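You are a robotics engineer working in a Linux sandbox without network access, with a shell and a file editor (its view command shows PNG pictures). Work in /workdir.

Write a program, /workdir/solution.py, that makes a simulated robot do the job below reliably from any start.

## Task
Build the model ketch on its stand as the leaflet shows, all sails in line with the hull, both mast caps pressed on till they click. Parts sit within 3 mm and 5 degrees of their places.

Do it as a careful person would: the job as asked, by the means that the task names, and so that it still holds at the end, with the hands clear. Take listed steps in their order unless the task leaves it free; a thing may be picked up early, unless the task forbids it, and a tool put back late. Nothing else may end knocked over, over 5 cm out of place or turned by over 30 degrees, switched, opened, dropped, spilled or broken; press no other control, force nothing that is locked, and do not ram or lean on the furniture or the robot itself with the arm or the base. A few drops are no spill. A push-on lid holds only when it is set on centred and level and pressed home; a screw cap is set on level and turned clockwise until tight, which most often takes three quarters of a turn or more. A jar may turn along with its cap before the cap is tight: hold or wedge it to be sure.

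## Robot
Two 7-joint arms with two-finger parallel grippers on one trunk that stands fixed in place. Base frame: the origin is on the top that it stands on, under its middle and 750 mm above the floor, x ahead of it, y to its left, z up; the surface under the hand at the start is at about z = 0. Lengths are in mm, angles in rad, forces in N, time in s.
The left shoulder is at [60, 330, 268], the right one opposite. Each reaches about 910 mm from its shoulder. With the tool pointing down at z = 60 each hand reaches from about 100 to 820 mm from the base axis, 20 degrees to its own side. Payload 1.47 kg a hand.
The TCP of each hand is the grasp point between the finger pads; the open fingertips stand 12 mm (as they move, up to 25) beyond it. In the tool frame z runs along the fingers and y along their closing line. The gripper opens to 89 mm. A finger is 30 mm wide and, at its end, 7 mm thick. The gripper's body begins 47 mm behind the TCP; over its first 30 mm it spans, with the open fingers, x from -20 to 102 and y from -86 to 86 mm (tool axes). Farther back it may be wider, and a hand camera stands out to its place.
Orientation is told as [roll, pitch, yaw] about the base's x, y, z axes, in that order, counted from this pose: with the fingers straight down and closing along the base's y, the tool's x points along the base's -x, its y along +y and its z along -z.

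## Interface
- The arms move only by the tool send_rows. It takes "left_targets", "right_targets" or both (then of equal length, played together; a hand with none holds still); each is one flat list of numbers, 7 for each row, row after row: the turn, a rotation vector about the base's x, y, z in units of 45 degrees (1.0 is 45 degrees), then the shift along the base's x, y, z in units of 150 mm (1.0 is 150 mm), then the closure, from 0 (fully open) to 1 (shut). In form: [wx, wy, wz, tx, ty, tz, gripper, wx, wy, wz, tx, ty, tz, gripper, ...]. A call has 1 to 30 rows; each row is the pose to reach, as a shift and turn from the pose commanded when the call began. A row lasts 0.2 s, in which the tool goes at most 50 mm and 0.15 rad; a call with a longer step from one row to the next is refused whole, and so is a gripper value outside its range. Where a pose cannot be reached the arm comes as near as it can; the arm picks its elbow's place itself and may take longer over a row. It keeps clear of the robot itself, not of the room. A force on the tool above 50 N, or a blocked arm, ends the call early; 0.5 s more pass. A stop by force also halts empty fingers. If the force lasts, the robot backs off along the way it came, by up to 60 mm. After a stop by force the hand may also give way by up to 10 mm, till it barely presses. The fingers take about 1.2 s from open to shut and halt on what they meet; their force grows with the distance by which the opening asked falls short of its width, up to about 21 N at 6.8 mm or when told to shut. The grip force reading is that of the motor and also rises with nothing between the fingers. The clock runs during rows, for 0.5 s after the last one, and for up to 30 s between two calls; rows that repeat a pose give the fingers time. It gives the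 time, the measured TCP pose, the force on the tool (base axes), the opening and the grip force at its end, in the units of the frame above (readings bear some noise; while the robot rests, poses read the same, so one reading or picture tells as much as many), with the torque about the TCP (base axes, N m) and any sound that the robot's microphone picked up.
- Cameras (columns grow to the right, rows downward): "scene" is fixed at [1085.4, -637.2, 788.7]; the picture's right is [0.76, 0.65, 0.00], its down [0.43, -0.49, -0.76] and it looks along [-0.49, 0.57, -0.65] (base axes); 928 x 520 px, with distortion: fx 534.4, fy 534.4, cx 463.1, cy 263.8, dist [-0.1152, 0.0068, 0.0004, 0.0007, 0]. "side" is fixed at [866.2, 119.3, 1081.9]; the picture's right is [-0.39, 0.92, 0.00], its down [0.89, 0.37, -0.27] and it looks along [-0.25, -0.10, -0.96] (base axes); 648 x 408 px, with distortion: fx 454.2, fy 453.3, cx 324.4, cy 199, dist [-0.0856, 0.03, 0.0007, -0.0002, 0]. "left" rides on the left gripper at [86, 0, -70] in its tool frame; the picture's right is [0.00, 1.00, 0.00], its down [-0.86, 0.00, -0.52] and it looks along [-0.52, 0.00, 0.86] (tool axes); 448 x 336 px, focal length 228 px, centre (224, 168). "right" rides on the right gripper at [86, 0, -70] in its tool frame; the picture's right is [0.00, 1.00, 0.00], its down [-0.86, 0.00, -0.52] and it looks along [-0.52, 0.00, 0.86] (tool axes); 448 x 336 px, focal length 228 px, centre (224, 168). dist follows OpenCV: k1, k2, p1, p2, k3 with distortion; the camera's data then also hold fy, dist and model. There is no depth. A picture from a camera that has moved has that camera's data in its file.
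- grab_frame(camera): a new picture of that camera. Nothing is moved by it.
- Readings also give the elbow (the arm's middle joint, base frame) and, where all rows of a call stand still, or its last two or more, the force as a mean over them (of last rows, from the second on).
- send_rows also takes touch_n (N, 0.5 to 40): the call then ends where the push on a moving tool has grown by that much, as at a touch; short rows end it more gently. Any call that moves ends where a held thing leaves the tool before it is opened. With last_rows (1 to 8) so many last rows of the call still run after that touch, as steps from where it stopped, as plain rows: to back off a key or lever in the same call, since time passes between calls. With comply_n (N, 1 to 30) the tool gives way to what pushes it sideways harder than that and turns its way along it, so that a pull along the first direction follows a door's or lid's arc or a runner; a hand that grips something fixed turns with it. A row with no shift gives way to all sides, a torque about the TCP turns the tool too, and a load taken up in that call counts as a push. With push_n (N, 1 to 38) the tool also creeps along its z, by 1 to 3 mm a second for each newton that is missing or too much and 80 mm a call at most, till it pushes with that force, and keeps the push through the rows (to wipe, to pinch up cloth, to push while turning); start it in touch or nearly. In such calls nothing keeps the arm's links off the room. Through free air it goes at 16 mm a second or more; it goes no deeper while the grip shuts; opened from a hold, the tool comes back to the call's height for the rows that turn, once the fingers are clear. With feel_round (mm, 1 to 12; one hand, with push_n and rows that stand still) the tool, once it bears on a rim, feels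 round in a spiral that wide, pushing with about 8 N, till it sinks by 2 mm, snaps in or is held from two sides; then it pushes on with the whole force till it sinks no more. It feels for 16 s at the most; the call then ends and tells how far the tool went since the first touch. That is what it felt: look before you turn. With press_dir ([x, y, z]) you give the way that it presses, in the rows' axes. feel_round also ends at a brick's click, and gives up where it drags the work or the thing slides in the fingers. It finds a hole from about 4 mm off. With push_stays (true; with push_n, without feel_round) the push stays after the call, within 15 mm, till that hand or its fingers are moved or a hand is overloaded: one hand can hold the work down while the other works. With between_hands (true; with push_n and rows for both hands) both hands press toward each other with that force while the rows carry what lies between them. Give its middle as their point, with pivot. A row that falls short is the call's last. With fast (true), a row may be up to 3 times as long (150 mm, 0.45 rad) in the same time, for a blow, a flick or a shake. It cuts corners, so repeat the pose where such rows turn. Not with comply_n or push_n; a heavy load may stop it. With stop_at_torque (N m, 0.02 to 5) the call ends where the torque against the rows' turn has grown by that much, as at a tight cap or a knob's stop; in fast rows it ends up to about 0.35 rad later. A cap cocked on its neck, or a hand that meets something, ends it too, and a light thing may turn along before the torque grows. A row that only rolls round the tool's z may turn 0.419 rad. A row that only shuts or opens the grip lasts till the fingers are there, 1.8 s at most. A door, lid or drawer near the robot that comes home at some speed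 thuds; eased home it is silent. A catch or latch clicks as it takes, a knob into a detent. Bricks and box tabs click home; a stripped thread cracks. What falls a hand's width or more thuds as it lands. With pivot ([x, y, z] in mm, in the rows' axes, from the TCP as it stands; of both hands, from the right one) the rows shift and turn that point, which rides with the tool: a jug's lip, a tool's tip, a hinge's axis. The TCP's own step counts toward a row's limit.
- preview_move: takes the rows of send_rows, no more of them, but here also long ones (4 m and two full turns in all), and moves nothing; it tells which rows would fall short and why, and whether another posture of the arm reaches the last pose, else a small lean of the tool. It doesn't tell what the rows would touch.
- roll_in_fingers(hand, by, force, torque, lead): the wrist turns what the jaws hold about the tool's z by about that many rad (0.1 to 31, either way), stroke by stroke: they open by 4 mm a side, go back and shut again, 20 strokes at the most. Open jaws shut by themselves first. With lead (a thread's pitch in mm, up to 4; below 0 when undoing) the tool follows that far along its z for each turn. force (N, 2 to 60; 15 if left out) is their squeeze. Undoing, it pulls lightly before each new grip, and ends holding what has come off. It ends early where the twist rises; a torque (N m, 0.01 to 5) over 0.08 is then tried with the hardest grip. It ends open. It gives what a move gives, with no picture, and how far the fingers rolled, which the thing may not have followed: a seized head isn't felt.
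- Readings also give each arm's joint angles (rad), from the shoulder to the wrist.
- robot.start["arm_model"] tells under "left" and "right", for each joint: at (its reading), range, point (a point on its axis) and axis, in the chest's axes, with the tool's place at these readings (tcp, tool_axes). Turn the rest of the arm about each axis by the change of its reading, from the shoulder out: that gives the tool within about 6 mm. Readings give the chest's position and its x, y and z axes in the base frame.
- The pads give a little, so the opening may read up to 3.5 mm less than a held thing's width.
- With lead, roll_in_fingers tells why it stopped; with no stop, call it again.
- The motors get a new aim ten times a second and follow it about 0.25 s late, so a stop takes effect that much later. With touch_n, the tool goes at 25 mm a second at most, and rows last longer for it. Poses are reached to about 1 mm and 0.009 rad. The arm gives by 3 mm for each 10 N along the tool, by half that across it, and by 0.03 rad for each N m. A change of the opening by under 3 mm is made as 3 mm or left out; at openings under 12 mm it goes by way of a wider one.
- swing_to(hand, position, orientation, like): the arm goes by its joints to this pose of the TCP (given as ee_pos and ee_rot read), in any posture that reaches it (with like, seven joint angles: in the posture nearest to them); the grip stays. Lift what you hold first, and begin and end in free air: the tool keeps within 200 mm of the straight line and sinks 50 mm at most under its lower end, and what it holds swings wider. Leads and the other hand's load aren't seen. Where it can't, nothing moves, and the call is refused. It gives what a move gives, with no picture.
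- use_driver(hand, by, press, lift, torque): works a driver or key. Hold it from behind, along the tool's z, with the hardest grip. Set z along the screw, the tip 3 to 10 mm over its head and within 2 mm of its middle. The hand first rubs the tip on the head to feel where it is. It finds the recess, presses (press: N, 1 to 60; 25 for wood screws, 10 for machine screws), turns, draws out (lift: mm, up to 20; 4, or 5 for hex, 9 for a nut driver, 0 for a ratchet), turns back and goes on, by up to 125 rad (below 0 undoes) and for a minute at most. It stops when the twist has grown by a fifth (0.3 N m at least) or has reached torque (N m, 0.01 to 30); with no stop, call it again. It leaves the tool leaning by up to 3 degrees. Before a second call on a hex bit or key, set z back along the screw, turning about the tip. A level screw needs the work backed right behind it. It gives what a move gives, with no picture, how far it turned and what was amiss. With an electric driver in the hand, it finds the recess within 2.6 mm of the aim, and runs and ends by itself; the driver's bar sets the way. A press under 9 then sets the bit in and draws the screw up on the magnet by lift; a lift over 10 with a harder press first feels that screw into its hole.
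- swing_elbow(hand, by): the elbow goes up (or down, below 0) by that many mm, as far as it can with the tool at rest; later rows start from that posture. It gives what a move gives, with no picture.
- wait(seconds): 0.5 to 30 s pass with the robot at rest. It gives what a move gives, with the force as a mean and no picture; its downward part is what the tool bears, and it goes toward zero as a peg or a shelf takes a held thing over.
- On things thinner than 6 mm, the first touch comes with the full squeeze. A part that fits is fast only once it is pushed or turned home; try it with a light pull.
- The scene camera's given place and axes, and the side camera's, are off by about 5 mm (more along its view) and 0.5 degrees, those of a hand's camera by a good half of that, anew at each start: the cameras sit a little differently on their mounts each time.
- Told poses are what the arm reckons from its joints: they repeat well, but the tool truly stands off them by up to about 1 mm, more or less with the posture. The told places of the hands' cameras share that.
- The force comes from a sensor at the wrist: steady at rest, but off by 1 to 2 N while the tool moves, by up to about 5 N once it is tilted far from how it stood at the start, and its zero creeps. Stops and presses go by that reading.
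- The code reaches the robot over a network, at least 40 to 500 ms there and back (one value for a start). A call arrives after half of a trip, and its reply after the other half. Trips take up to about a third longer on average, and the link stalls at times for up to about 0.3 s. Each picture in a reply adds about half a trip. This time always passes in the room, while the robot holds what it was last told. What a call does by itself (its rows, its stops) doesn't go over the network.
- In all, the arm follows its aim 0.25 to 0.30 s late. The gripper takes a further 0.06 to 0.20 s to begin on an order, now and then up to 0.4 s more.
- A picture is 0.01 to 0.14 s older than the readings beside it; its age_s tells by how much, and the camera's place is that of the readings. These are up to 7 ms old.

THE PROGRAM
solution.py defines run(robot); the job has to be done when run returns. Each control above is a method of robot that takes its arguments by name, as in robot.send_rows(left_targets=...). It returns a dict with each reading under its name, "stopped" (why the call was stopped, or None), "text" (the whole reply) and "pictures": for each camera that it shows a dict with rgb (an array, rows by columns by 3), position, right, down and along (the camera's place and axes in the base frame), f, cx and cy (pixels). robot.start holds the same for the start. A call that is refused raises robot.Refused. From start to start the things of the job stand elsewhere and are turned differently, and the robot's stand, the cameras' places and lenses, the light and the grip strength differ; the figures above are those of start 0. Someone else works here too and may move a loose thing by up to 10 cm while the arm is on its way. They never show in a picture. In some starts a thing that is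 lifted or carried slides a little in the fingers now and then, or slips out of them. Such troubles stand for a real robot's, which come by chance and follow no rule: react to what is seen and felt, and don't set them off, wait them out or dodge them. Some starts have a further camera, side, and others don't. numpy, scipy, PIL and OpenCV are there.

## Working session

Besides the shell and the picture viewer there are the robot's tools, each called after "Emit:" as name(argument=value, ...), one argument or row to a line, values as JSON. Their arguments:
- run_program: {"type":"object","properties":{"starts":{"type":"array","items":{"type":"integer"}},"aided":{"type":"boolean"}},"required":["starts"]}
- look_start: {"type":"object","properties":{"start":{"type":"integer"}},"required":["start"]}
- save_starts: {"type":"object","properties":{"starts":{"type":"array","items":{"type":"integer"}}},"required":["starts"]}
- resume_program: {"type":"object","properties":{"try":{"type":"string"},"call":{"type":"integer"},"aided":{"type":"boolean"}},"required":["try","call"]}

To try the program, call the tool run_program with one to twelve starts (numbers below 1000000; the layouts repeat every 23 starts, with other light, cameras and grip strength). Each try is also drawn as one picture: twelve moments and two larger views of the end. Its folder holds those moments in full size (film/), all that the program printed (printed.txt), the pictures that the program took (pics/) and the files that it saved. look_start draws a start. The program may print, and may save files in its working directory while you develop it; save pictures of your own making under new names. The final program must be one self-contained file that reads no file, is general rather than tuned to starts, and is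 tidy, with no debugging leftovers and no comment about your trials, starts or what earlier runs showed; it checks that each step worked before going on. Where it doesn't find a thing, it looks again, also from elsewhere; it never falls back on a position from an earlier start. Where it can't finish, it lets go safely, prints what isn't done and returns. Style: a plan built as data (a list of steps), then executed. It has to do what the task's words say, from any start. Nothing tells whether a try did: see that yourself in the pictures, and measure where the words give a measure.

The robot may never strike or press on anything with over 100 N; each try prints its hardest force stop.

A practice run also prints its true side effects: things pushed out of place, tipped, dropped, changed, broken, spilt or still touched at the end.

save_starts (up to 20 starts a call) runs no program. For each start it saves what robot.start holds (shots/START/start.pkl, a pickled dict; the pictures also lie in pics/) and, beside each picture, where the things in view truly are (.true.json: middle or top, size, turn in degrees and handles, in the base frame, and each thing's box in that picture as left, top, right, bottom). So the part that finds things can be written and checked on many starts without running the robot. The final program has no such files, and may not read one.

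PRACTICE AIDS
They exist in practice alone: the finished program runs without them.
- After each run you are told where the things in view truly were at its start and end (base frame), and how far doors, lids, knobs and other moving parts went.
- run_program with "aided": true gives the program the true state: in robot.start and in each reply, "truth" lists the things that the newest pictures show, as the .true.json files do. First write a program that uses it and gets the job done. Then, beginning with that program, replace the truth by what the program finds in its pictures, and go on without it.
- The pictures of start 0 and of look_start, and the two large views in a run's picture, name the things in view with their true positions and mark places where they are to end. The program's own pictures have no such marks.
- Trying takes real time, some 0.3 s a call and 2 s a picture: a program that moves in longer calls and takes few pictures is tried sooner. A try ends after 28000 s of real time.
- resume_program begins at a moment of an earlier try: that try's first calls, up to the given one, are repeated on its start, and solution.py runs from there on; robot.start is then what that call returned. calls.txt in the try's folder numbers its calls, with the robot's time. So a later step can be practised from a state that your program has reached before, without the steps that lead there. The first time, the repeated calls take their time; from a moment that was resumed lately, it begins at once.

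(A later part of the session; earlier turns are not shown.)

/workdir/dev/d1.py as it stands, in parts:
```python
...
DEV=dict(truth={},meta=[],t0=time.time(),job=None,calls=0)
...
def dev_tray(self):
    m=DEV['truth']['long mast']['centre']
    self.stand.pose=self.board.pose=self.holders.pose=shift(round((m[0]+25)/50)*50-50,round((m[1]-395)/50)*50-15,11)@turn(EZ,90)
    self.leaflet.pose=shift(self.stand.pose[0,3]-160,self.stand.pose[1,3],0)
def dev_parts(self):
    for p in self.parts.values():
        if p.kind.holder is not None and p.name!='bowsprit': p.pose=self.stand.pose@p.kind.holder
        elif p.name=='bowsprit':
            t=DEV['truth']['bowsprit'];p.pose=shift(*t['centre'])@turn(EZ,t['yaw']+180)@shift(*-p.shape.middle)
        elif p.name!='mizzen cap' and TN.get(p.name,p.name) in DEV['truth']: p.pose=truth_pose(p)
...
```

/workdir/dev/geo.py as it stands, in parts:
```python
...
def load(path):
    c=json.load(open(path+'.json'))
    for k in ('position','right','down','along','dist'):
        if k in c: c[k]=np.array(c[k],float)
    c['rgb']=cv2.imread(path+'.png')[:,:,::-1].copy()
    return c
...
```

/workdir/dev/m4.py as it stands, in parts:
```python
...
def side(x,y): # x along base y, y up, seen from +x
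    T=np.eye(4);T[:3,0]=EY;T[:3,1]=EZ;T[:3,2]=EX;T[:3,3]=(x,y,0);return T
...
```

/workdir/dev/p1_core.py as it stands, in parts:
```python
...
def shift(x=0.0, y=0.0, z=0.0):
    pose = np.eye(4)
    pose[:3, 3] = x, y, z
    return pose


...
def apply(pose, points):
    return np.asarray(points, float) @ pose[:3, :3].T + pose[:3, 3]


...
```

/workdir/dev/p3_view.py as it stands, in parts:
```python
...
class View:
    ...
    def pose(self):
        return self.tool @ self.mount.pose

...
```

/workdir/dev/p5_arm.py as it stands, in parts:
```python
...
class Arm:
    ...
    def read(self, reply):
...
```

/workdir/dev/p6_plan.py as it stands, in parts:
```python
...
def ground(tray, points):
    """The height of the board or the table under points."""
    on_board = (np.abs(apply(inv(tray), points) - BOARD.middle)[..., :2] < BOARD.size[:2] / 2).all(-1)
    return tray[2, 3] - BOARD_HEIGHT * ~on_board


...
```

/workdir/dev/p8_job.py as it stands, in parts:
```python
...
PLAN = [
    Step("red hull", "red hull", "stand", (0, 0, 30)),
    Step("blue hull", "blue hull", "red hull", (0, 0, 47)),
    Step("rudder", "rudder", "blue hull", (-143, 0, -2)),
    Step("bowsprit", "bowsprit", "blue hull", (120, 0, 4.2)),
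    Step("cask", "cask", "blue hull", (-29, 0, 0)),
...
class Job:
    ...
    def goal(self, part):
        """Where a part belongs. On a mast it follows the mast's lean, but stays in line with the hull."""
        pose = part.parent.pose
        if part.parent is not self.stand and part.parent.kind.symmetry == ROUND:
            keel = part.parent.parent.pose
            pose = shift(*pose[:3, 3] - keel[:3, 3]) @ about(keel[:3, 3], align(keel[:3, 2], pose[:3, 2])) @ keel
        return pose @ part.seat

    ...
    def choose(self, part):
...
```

```bash
cd /workdir/dev && cat > t4.py <<'E'
from devlib import *
import time,glob
exec(open('d1.py').read())
for s in map(int,sys.argv[1:]):
    class R:
        start=pickle.load(open(f'../shots/{s}/start.pkl','rb'))
    job=Job(R());DEV['truth']={}
    for f in glob.glob(f'../shots/{s}/pics/*.true.json'):
        for t in json.load(open(f))['things']: DEV['truth'][t['name']]=t
    dev_tray(job);dev_parts(job);out=[];t0=time.time()
    for step in PLAN[:-1]:
        p=job.parts[step.part]
        if p.pose is None: out.append(p.name[:5]+':?')
        else:
          c=apply(p.pose,p.shape.corners);p.pose=shift(z=max(0,(ground(job.board.pose,c)-c[:,2]).max()))@p.pose if p.kind.holder is None else p.pose
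          try:
            tr=job.choose(p); out.append('%s:%s%.0f'%(p.name[:5],tr.arm.side[0].upper(),tr.cost))
          except Setback: out.append(p.name[:5]+':XX')
        p.pose=job.goal(p)
    print(s,job.stand.pose[:2,3],' '.join(out),'%.0fs'%(time.time()-t0),flush=True)
E
export OMP_NUM_THREADS=1; (python3 t4.py 1 2 3 4 5 6 7 8 10 11 > o1.txt &  python3 t4.py 12 14 15 16 17 18 19 20 21 22 > o2.txt; wait); cat o1.txt o2.txt
```

```text
1 [550. -65.] red h:R0 blue :L0 rudde:R0 bowsp:L7 cask:R1 hatch:L5 dingh:XX cabin:R8 lifeb:R6 short:R0 long :L0 small:R0 large:L3 topsa:L1 fores:L0 main :L13 18s
2 [ 500. -165.] red h:R0 blue :L1 rudde:R0 bowsp:L5 cask:R1 hatch:R3 dingh:XX cabin:XX lifeb:R5 short:R0 long :L0 small:R0 large:R3 topsa:R0 fores:R0 main :L8 17s
3 [ 550. -165.] red h:R0 blue :L3 rudde:R0 bowsp:L5 cask:R3 hatch:R3 dingh:R7 cabin:R1 lifeb:R5 short:R0 long :L0 small:R0 large:R3 topsa:R1 fores:R0 main :XX 11s
4 [ 450. -115.] red h:R0 blue :L0 rudde:R0 bowsp:L7 cask:L1 hatch:R4 dingh:R4 cabin:R3 lifeb:R8 short:R0 long :L0 small:R0 large:R3 topsa:L0 fores:R0 main :R11 11s
5 [ 650. -115.] red h:R11 blue :XX rudde:R3 bowsp:XX cask:XX hatch:R7 dingh:R3 cabin:R2 lifeb:XX short:R0 long :L1 small:R0 large:R5 topsa:L5 fores:L0 main :XX 32s
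6 [ 450. -115.] red h:R0 blue :L0 rudde:R0 bowsp:L6 cask:R2 hatch:L3 dingh:R4 cabin:R6 lifeb:XX short:R0 long :L0 small:R0 large:R3 topsa:L0 fores:R0 main :XX 12s
7 [500. -65.] red h:R0 blue :L0 rudde:R0 bowsp:L6 cask:R2 hatch:L3 dingh:R18 cabin:R1 lifeb:R5 short:R0 long :L0 small:R0 large:R3 topsa:L0 fores:L0 main :R11 11s
8 [ 450. -115.] red h:R0 blue :L0 rudde:R0 bowsp:L8 cask:R3 hatch:L7 dingh:L3 cabin:R1 lifeb:R5 short:R0 long :L0 small:R0 large:R3 topsa:L0 fores:R0 main :R11 15s
10 [600. -65.] red h:R3 blue :XX rudde:R0 bowsp:L6 cask:L2 hatch:R3 dingh:XX cabin:R3 lifeb:XX short:R0 long :L0 small:R0 large:L3 topsa:L2 fores:L0 main :XX 9s
11 [ 550. -165.] red h:R0 blue :L2 rudde:R0 bowsp:L7 cask:R1 hatch:L3 dingh:R8 cabin:R1 lifeb:XX short:R0 long :L0 small:R0 large:R3 topsa:R1 fores:R0 main :XX 8s
12 [500. -65.] red h:R0 blue :L0 rudde:R0 bowsp:L7 cask:R1 hatch:R3 dingh:R8 cabin:XX lifeb:R6 short:R0 long :L0 small:R0 large:R3 topsa:L0 fores:L0 main :L11 15s
14 [ 450. -115.] red h:R0 blue :L0 rudde:R0 bowsp:L7 cask:R1 hatch:L7 dingh:R16 cabin:R3 lifeb:R5 short:R0 long :L0 small:R0 large:R3 topsa:L0 fores:R0 main :L11 13s
15 [ 550. -165.] red h:R0 blue :XX rudde:R0 bowsp:L5 cask:R1 hatch:R5 dingh:R13 cabin:R1 lifeb:R5 short:R0 long :L0 small:R0 large:R3 topsa:R1 fores:R0 main :XX 10s
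16 [500. -65.] red h:R0 blue :L0 rudde:R0 bowsp:L5 cask:R1 hatch:R3 dingh:L3 cabin:R4 lifeb:R5 short:R0 long :L0 small:R0 large:R3 topsa:L0 fores:L0 main :L11 13s
17 [ 450. -115.] red h:R0 blue :L0 rudde:R0 bowsp:L8 cask:L1 hatch:R3 dingh:R4 cabin:R1 lifeb:R5 short:R0 long :L0 small:R0 large:R3 topsa:L0 fores:R0 main :XX 10s
18 [ 550. -115.] red h:R0 blue :L1 rudde:R0 bowsp:L8 cask:R1 hatch:R3 dingh:R6 cabin:R1 lifeb:R5 short:R0 long :L0 small:R0 large:R3 topsa:L1 fores:L0 main :XX 10s
19 [550. -65.] red h:R0 blue :L4 rudde:R0 bowsp:L6 cask:R2 hatch:R6 dingh:R3 cabin:R1 lifeb:R5 short:R0 long :L0 small:R0 large:L3 topsa:L1 fores:L0 main :XX 9s
20 [500. -65.] red h:R0 blue :L0 rudde:R0 bowsp:L5 cask:R1 hatch:L3 dingh:R5 cabin:R1 lifeb:R8 short:R0 long :L0 small:R0 large:R3 topsa:L0 fores:L0 main :XX 9s
21 [ 550. -115.] red h:R0 blue :L3 rudde:R0 bowsp:L7 cask:L2 hatch:L3 dingh:XX cabin:R15 lifeb:R6 short:R0 long :L0 small:R0 large:R3 topsa:L1 fores:L0 main :XX 11s
22 [500. -65.] red h:R0 blue :L0 rudde:R0 bowsp:L7 cask:L1 hatch:L3 dingh:R7 cabin:R1 lifeb:XX short:R0 long :L0 small:R0 large:R3 topsa:L0 fores:L0 main :XX 9s
```

Emit:
run_program(
  starts=[20],
  aided=true,
)

```text
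start 20: the program ran to its end; ended at 138 s after 64 calls; force stops 0; side effects: boat leaflet is still touched; picture: runs/011_start20/film.png
truly, at the start (base frame, mm): red lower hull middle [675.0, -280.0, 28.0], turned 90.0 degrees; blue upper hull middle [706.0, 261.0, 34.0], turned 97.0 degrees; rudder middle [600.0, -402.0, 49.0], turned 90.0 degrees; bowsprit middle [600.0, 259.0, 25.0], turned -88.0 degrees; deck cabin middle [584.0, -279.0, 25.0], turned -152.0 degrees; lifebuoy middle [689.0, -22.0, 15.0], turned -144.0 degrees; water cask middle [552.0, -219.0, 21.0], turned -170.0 degrees; dinghy middle [710.0, -74.0, 19.0], turned 11.0 degrees; fore hatch middle [555.0, 132.0, 18.0], turned -103.0 degrees; long mast middle [525.0, 345.0, 109.0], turned 90.0 degrees; short mast middle [525.0, -445.0, 71.0], turned 90.0 degrees; large sail middle [410.0, -346.0, 75.0], turned 90.0 degrees; topsail middle [410.0, 306.0, 42.0], turned 90.0 degrees; small sail middle [495.0, -349.0, 63.0], turned 90.0 degrees; foresail middle [490.0, 238.0, 84.0], turned 90.0 degrees; mast cap middle [734.0, 19.0, 8.0], turned 56.0 degrees
truly, at the end (base frame, mm): red lower hull middle [500.0, -60.0, 58.0], turned 90.0 degrees; blue upper hull middle [706.0, 261.0, 34.0], turned 97.0 degrees; rudder middle [600.0, -402.0, 49.0], turned 90.0 degrees; bowsprit middle [600.0, 259.0, 25.0], turned -65.0 degrees; deck cabin middle [584.0, -279.0, 25.0], turned -152.0 degrees; lifebuoy middle [689.0, -22.0, 15.0], turned -144.0 degrees; water cask middle [552.0, -219.0, 21.0], turned -170.0 degrees; dinghy middle [710.0, -74.0, 19.0], turned 11.0 degrees; fore hatch middle [555.0, 132.0, 18.0], turned -103.0 degrees; long mast middle [525.0, 345.0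, 109.0], turned 90.0 degrees; short mast middle [525.0, -445.0, 71.0], turned 90.0 degrees; large sail middle [410.0, -346.0, 75.0], turned 90.0 degrees; topsail middle [410.0, 306.0, 42.0], turned 90.0 degrees; small sail middle [495.0, -349.0, 62.0], turned 90.0 degrees; foresail middle [490.0, 239.0, 84.0], turned 90.0 degrees; mast cap middle [734.0, 19.0, 8.0], turned 56.0 degrees
4 opening 53.6 moved [-0.1 -0.   0.5] [ 0.2  0.1 -0.1] force [ 0.1 -0.2 -1.2]
[62 c52 v18]   held 0.84 opening 53.6 moved [ 0. -0.  0.] [0.2 0.  0. ] force [ 0.4 -0.4 -0.9]
[62 c52 v18]   seat 0.55 moved [-0.  0.  0.] [0. 0. 0.]
[64 c55 v18]   in: short -0.5 push [1.3 1.7 1. ] torque [0.03, 0.02, 0.03] off [-0.6 -0.1  0. ] False 
[65 c56 v19]   held 0.84 opening 53.6 moved [ 0.   0.  -0.2] [-0. -0. -0.] force [1.3 1.3 0.2]
[65 c56 v19]   seat 0.76 moved [-0.4  0.  -0.9] [ 0.3  0.  -0.1]
[71 c62 v21]   placed 0.83 error [1.  0.3] rel [-0.5  0.9 -0.2] at [499.6 -60.1  55.2] hd 89.8 tilt 1.1 TRUE [500.0, -60.0, 58.0] 90.0 0
[71 c63 v21] == blue hull
Traceback (most recent call last):
  File "solution.py", line 1339, in run
    job.build(step)
    ~~~~~~~~~^^^^^^
  File "solution.py", line 1256, in build
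    views = self.locate(part)
  File "solution.py", line 1151, in locate
    views = self.inspect(part)
  File "solution.py", line 1108, in inspect
    views.append(self.look_at(body, 135 + 0.8 * body.shape.radius, views, arms))
                 ~~~~~~~~~~~~^^^^^^^^^^^^^^^^^^^^^^^^^^^^^^^^^^^^^^^^^^^^^^^^^^
  File "solution.py", line 1102, in look_at
    self.move(arm, pose, 80)
    ~~~~~~~~~^^^^^^^^^^^^^^^
  File "solution.py", line 1062, in move
    self.travel(arm, goal, opening)
    ~~~~~~~~~~~^^^^^^^^^^^^^^^^^^^^
  File "solution.py", line 1075, in travel
    raise Setback(f"stopped on the way: {stopped}")
<run_path>.Setback: stopped on the way: stopped in row 8 (right hand): the arm was blocked (upper arm on something outside); the commanded pose is now the measured one
olution.py", line 1339, in run
    job.build(step)
    ~~~~~~~~~^^^^^^
  File "solution.py", line 1256, in build
    views = self.locate(part)
  File "solution.py", line 1151, in locate
    views = self.inspect(part)
  File "solution.py", line 1108, in inspect
    views.append(self.look_at(body, 135 + 0.8 * body.shape.radius, views, arms))
                 ~~~~~~~~~~~~^^^^^^^^^^^^^^^^^^^^^^^^^^^^^^^^^^^^^^^^^^^^^^^^^^
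  File "solution.py", line 1102, in look_at
    self.move(arm, pose, 80)
    ~~~~~~~~~^^^^^^^^^^^^^^^
  File "solution.py", line 1062, in move
    self.travel(arm, goal, opening)
    ~~~~~~~~~~~^^^^^^^^^^^^^^^^^^^^
  File "solution.py", line 1075, in travel
    raise Setback(f"stopped on the way: {stopped}")
<run_path>.Setback: stopped on the way: stopped in row 8 (right hand): the arm was blocked (upper arm on something outside); the commanded pose is now the measured one
```

```bash
cd /workdir && grep -v "^ " runs/011_start20/printed.txt | head -20; tail -4 runs/011_start20/calls.txt; wc -l solution.py; ls runs/011_start20/film
```

```text
[43 c33 v12] ready [499.9 -65.6   8.9] [array([-1.6,  1.4,  3.1]), array([1. , 2.3, 1.5])]
[44 c34 v12] == red hull
[53 c40 v14]   located red hull 0.84 at [ 674.7 -278.9   25.2] hd 89.8 tilt 0.8 TRUE [675.0, -280.0, 28.0] 90.0 0
[53 c40 v14]   plan right cost 0.0 tilt 1 grasp [ 0.   0.  27.9] z [ 0.  0. -1.] x [-1.  0.  0.] open 72
[54 c42 v15]   hover 0.87 at [ 674.3 -278.9   24.1] hd 89.9 tilt 0.2 TRUE [675.0, -280.0, 28.0] 90.0 0
[56 c45 v16]   around at [ 674.2 -279.2   24.2] hd 89.8 tilt 0.3 TRUE [675.0, -280.0, 28.0] 90.0 0
[57 c46 v16]   gripped 53.6 force [ 0.2 -0.1  0.3]
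[59 c48 v17]   held 0.84 opening 53.6 moved [-0.1 -0.   0.5] [ 0.2  0.1 -0.1] force [ 0.1 -0.2 -1.2]
[62 c52 v18]   held 0.84 opening 53.6 moved [ 0. -0.  0.] [0.2 0.  0. ] force [ 0.4 -0.4 -0.9]
[62 c52 v18]   seat 0.55 moved [-0.  0.  0.] [0. 0. 0.]
[64 c55 v18]   in: short -0.5 push [1.3 1.7 1. ] torque [0.03, 0.02, 0.03] off [-0.6 -0.1  0. ] False 
[65 c56 v19]   held 0.84 opening 53.6 moved [ 0.   0.  -0.2] [-0. -0. -0.] force [1.3 1.3 0.2]
[65 c56 v19]   seat 0.76 moved [-0.4  0.  -0.9] [ 0.3  0.  -0.1]
[71 c62 v21]   placed 0.83 error [1.  0.3] rel [-0.5  0.9 -0.2] at [499.6 -60.1  55.2] hd 89.8 tilt 1.1 TRUE [500.0, -60.0, 58.0] 90.0 0
[71 c63 v21] == blue hull
Traceback (most recent call last):
<run_path>.Setback: stopped on the way: stopped in row 8 (right hand): the arm was blocked (upper arm on something outside); the commanded pose is now the measured one
olution.py", line 1339, in run
<run_path>.Setback: stopped on the way: stopped in row 8 (right hand): the arm was blocked (upper arm on something outside); the commanded pose is now the measured one

61 134.6 s send_rows
62 134.6 s grab_frame
63 135.9 s wait
64 138.0 s send_rows
1343 solution.py
00_0s.png
01_13s.png
02_20s.png
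03_31s.png
04_43s.png
05_61s.png
06_66s.png
07_83s.png
08_101s.png
09_117s.png
10_123s.png
11_138s.png
```

View /workdir/runs/011_start20/film.png

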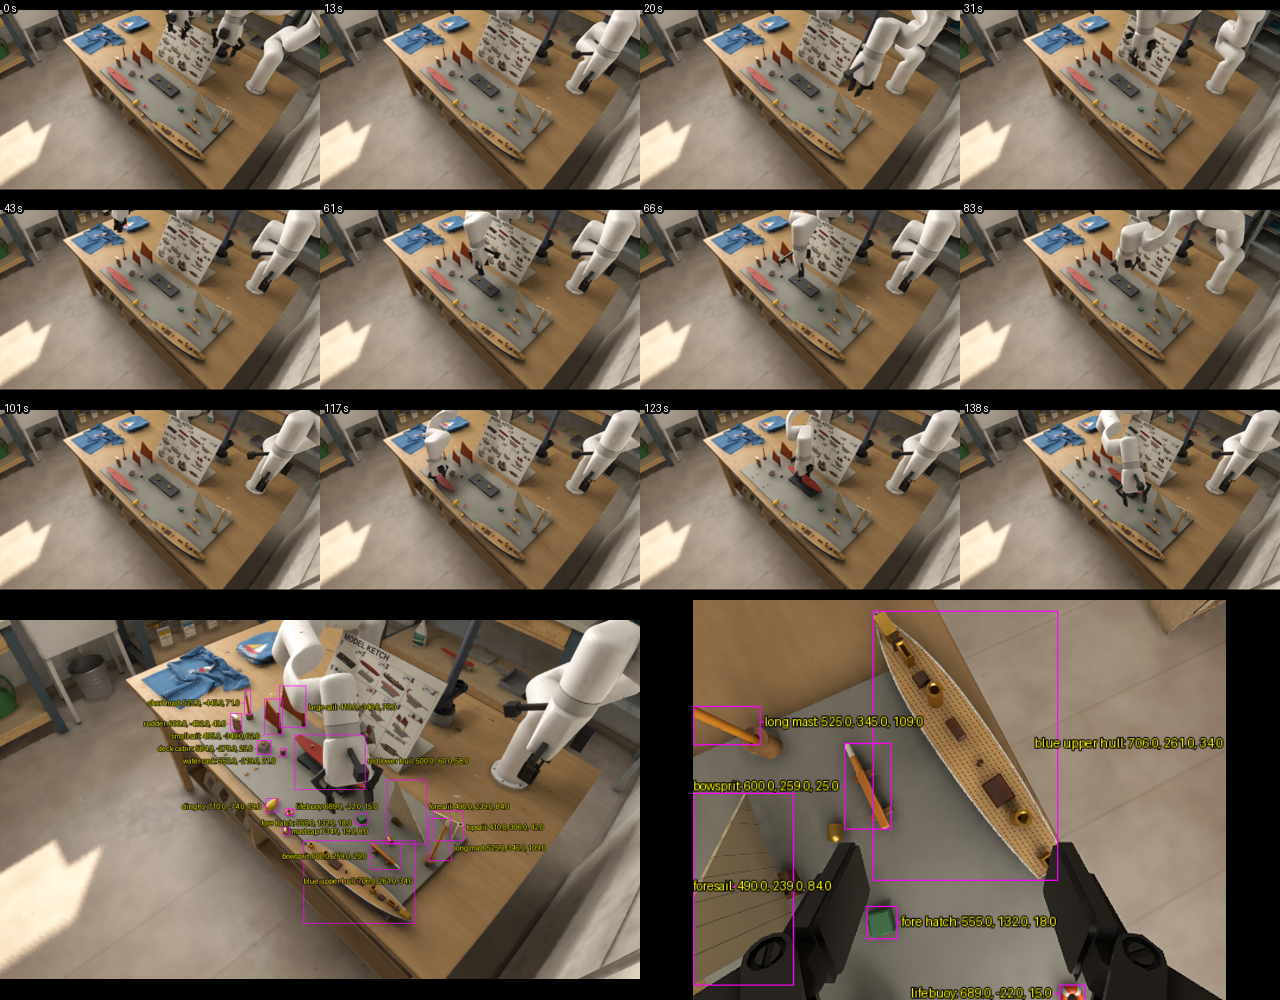

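```bash
cd /workdir; ls dev; wc -l dev/*.py; cat dev/p1_core.py
```

```text
b.sh
d1.py
devlib.py
dims.pkl
e1.py
e2.py
e3.py
e4.py
e5.py
geo.py
kin0.py
lib0.py
m1.py
m10.py
m2.py
m3.py
m4.py
m5.py
m6.py
m7.py
m8.py
m9.py
meas.py
mk.sh
mount1.pkl
mount7.pkl
mounts8.pkl
o1.txt
o2.txt
old_p2.py
p1_core.py
p2_parts.py
p3_view.py
p4_fit.py
p5_arm.py
p6_plan.py
p8_job.py
showlog.py
t1.py
t2.py
t3.py
t4.py
tile.py
x.py
    78 dev/d1.py
    47 dev/devlib.py
    16 dev/e1.py
    34 dev/e2.py
    37 dev/e3.py
    36 dev/e4.py
    47 dev/e5.py
    27 dev/geo.py
    15 dev/kin0.py
    33 dev/lib0.py
    14 dev/m1.py
    20 dev/m10.py
    16 dev/m2.py
    18 dev/m3.py
     8 dev/m4.py
    45 dev/m5.py
    20 dev/m6.py
    31 dev/m7.py
    25 dev/m8.py
    22 dev/m9.py
   123 dev/meas.py
    16 dev/old_p2.py
   228 dev/p1_core.py
   139 dev/p2_parts.py
   137 dev/p3_view.py
   106 dev/p4_fit.py
   109 dev/p5_arm.py
   244 dev/p6_plan.py
   304 dev/p8_job.py
     5 dev/showlog.py
    17 dev/t1.py
    18 dev/t2.py
    10 dev/t3.py
    20 dev/t4.py
    16 dev/tile.py
     2 dev/x.py
  2083 total
"""Builds the model ketch on its stand, step by step as the leaflet shows."""
import itertools
import operator
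from dataclasses import dataclass, field
from functools import cache, cached_property

import cv2
import numpy as np
from scipy.spatial import ConvexHull, cKDTree
from scipy.spatial.transform import Rotation

# ---------------------------------------------------------------- frames (mm, 4 x 4 poses)

EX, EY, EZ = np.eye(3)
TOOL_DOWN = np.diag([-1.0, 1.0, -1.0, 1.0])
FAR = 20.0  # clearances are not told apart beyond this


def unit(v):
    v = np.asarray(v, float)
    return v / np.maximum(np.linalg.norm(v, axis=-1, keepdims=True), 1e-12)


def shift(x=0.0, y=0.0, z=0.0):
    pose = np.eye(4)
    pose[:3, 3] = x, y, z
    return pose


def turn(axis, degrees=None):
    """A turn about an axis; without degrees, the axis is a rotation vector in rad."""
    vector = np.asarray(axis, float) if degrees is None else unit(axis) * np.radians(degrees)
    pose = np.eye(4)
    pose[:3, :3] = cv2.Rodrigues(vector)[0]
    return pose


def twist(d):
    """The pose for a shift (mm) and a rotation vector (degrees)."""
    return shift(*d[:3]) @ turn(np.radians(d[3:6]))


def inv(pose):
    out = np.eye(4)
    out[:3, :3] = pose[:3, :3].T
    out[:3, 3] = -pose[:3, :3].T @ pose[:3, 3]
    return out


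def apply(pose, points):
    return np.asarray(points, float) @ pose[:3, :3].T + pose[:3, 3]


def rotvec(pose):
    return Rotation.from_matrix(pose[:3, :3]).as_rotvec()


def gap(a, b):
    """How far two poses are apart: mm and degrees."""
    return np.linalg.norm(a[:3, 3] - b[:3, 3]), np.degrees(np.linalg.norm(rotvec(inv(a) @ b)))


def angle(u, v):
    return np.degrees(np.arccos(np.clip(unit(u) @ unit(v), -1, 1)))


def between(a, b, s):
    pose = turn(rotvec(b @ inv(a)) * s) @ a
    pose[:3, 3] = a[:3, 3] + (b[:3, 3] - a[:3, 3]) * s
    return pose


def align(u, v):
    """The least turn that takes direction u to direction v."""
    axis = np.cross(unit(u), unit(v))
    if np.linalg.norm(axis) < 1e-6:
        axis = np.cross(u, EX if abs(unit(u)[0]) < 0.9 else EY)
    return turn(axis, angle(u, v))


def about(point, rotation):
    return shift(*point) @ rotation @ shift(*-np.asarray(point, float))


def heading(pose):
    return np.degrees(np.arctan2(pose[1, 0], pose[0, 0]))


# ---------------------------------------------------------------- shapes

class Solid:
    """A convex body lofted through rings of corners. A flat one (one ring) is a mere outline."""

    def __init__(self, rings, colour=None, drawn=True):
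        rings = np.asarray(rings, float)
        self.colour, self.drawn = colour, drawn
        self.corners = rings.reshape(-1, 3)
        count, size = rings.shape[:2]
        ring, step = np.arange(size), (np.arange(size) + 1) % size
        ends = [unit(np.cross(r - r.mean(0), r[step] - r.mean(0)).sum(0)) for r in (rings[0], rings[-1])]
        if count == 1:
            self.planes = None
            self.edges = np.c_[ring, step]
            self.normals = np.tile(ends[0], (size, 2, 1))
            self.sharp = np.ones(size, bool)
            return
        hand = np.sign(ends[0] @ (rings[-1].mean(0) - rings[0].mean(0)))
        sides = hand * unit(np.cross(rings[1:, step] - rings[:-1], rings[1:] - rings[:-1, step]))
        bands = np.concatenate([np.tile(-hand * ends[0], (1, size, 1)), sides, np.tile(hand * ends[1], (1, size, 1))])
        edges = [np.c_[ring, step] + k * size for k in range(count)]
        normals = [np.stack([bands[k], bands[k + 1]], 1) for k in range(count)]
        edges += [np.c_[ring, ring + size] + k * size for k in range(count - 1)]
        normals += [np.stack([sides[k], sides[k, ring - 1]], 1) for k in range(count - 1)]
        self.edges, self.normals = np.concatenate(edges), np.concatenate(normals)
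        self.sharp = (self.normals[:, 0] * self.normals[:, 1]).sum(1) < 0.6
        self.planes = np.unique(ConvexHull(self.corners).equations.round(4), axis=0)
        self.middle = (self.corners.min(0) + self.corners.max(0)) / 2
        self.radius = np.linalg.norm(self.corners - self.middle, axis=1).max()

    def depth(self, points):
        """How far points lie inside (below 0: at least so far outside)."""
        return -(points @ self.planes[:, :3].T + self.planes[:, 3]).max(1)

    def hides(self, eye, points, slack):
        """Which of the points this body hides from the eye."""
        rays = points - eye
        along = np.clip(rays @ (self.middle - eye) / (rays * rays).sum(1), 0, 1)
        near = np.flatnonzero(np.linalg.norm(eye + rays * along[:, None] - self.middle, axis=1) < self.radius + 3)
        hidden = np.zeros(len(points), bool)
        if len(near):
            rate = rays[near] @ self.planes[:, :3].T
            rate[rate == 0] = 1e-9
            cut = -(self.planes[:, :3] @ eye + self.planes[:, 3] + slack) / rate
            enter = np.where(rate < 0, cut, 0).max(1)
            hidden[near] = enter < np.where(rate > 0, cut, 1).min(1).clip(max=1)
        return hidden


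def rectangle(x0, x1, y0, y1, z):
    return [(x0, y0, z), (x1, y0, z), (x1, y1, z), (x0, y1, z)]


def circle(x, y, z, radius, corners=20):
    a = np.linspace(0, 2 * np.pi, corners, endpoint=False)
    radius = radius * 2 / (1 + np.cos(np.pi / corners))
    return np.c_[x + radius * np.cos(a), y + radius * np.sin(a), np.full(corners, z)]


def box(x0, x1, half, z0, z1, colour, y=0.0, **more):
    return Solid([rectangle(x0, x1, y - half, y + half, z) for z in (z0, z1)], colour, **more)


def lathe(x, profile, colour, y=0.0, pose=np.eye(4), **more):
    """A round body from pairs of height and radius."""
    return Solid([apply(pose, circle(x, y, z, r)) for z, r in profile], colour, **more)


def plate(outline, half, colour, **more):
    """A plate in the plane y = 0 from pairs of x and z."""
    return Solid([[(x, y, z) for x, z in outline] for y in (-half, half)], colour, **more)


def mark(outline):
    return Solid([outline])


class Shape:
    """A rigid thing made of solids, with sample points on its edges and on its skin."""

    def __init__(self, *solids, spacing=2.0):
        self.solids, self.spacing = [s for s in solids if s.planes is not None], spacing
        self.planes = np.concatenate([s.planes for s in self.solids])
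        self.first_planes = np.cumsum([0] + [len(s.planes) for s in self.solids[:-1]])
        self.corners = np.concatenate([s.corners for s in solids])
        low, high = self.corners.min(0), self.corners.max(0)
        self.middle, self.size = (low + high) / 2, high - low
        self.radius = np.linalg.norm(self.corners - self.middle, axis=1).max()
        starts = np.cumsum([0] + [len(s.corners) for s in solids])
        drawn = [(s, start) for s, start in zip(solids, starts) if s.drawn]
        edges = np.concatenate([s.edges + start for s, start in drawn])
        spans = self.corners[edges[:, 1]] - self.corners[edges[:, 0]]
        lengths = np.linalg.norm(spans, axis=1)
        counts = np.where(lengths > 0.3, np.maximum(1, np.round(lengths / spacing)), 0).astype(int)
        owner = np.repeat(np.arange(len(edges)), counts)
        self.ends = edges[owner]
        self.share = np.concatenate([(np.arange(n) + 0.5) / max(n, 1) for n in counts])[:, None]
        self.points = self.corners[self.ends[:, 0]] + spans[owner] * self.share
        self.tangents = unit(spans)[owner]
        self.lengths = (lengths / np.maximum(counts, 1))[owner]
        self.normals = np.concatenate([s.normals for s, _ in drawn])[owner]
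        self.sharp = np.concatenate([s.sharp for s, _ in drawn])[owner]

    @cached_property
    def skin(self):
        """Points all over the surface, and the solid that each belongs to."""
        pitch, points, owners = 1.5 * self.spacing, [], []
        for k, solid in enumerate(self.solids):
            found = [solid.corners]
            for triangle in solid.corners[ConvexHull(solid.corners).simplices]:
                n = int(np.ptp(triangle, axis=0).max() / pitch * 1.5) + 1
                i, j = np.triu_indices(n + 1)
                found.append(np.c_[i, j - i, n - j] @ triangle / n)
            found = np.concatenate(found)
            found = found[np.unique(np.floor(found / pitch), axis=0, return_index=True)[1]]
            points.append(found)
            owners.append(np.full(len(found), k))
        return np.concatenate(points), np.concatenate(owners)

    def distance(self, points):
        """How near the nearest of the points comes to the shape (below 0: inside)."""
        points = points[(np.abs(points - self.middle) < self.size / 2 + FAR).all(1)]
        if not len(points):
            return FAR
        heights = self.planes[:, :3] @ points.T + self.planes[:, 3:]
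        return min(FAR, np.maximum.reduceat(heights, self.first_planes).min())

    def hides(self, eye, points, slack):
        hidden = np.zeros(len(points), bool)
        for solid in self.solids:
            rest = np.flatnonzero(~hidden)
            hidden[rest] = solid.hides(eye, points[rest], slack)
        return hidden

    def outline(self, eye):
        """The edge samples that an eye at this place (in the shape's frame) sees."""
        facing = np.einsum("nij,nj->ni", self.normals, eye - self.points) > 0
        index = np.flatnonzero((facing[:, 0] != facing[:, 1]) | (self.sharp & facing[:, 0]))
        return index[~self.hides(eye, self.points[index], 0.12)]
```

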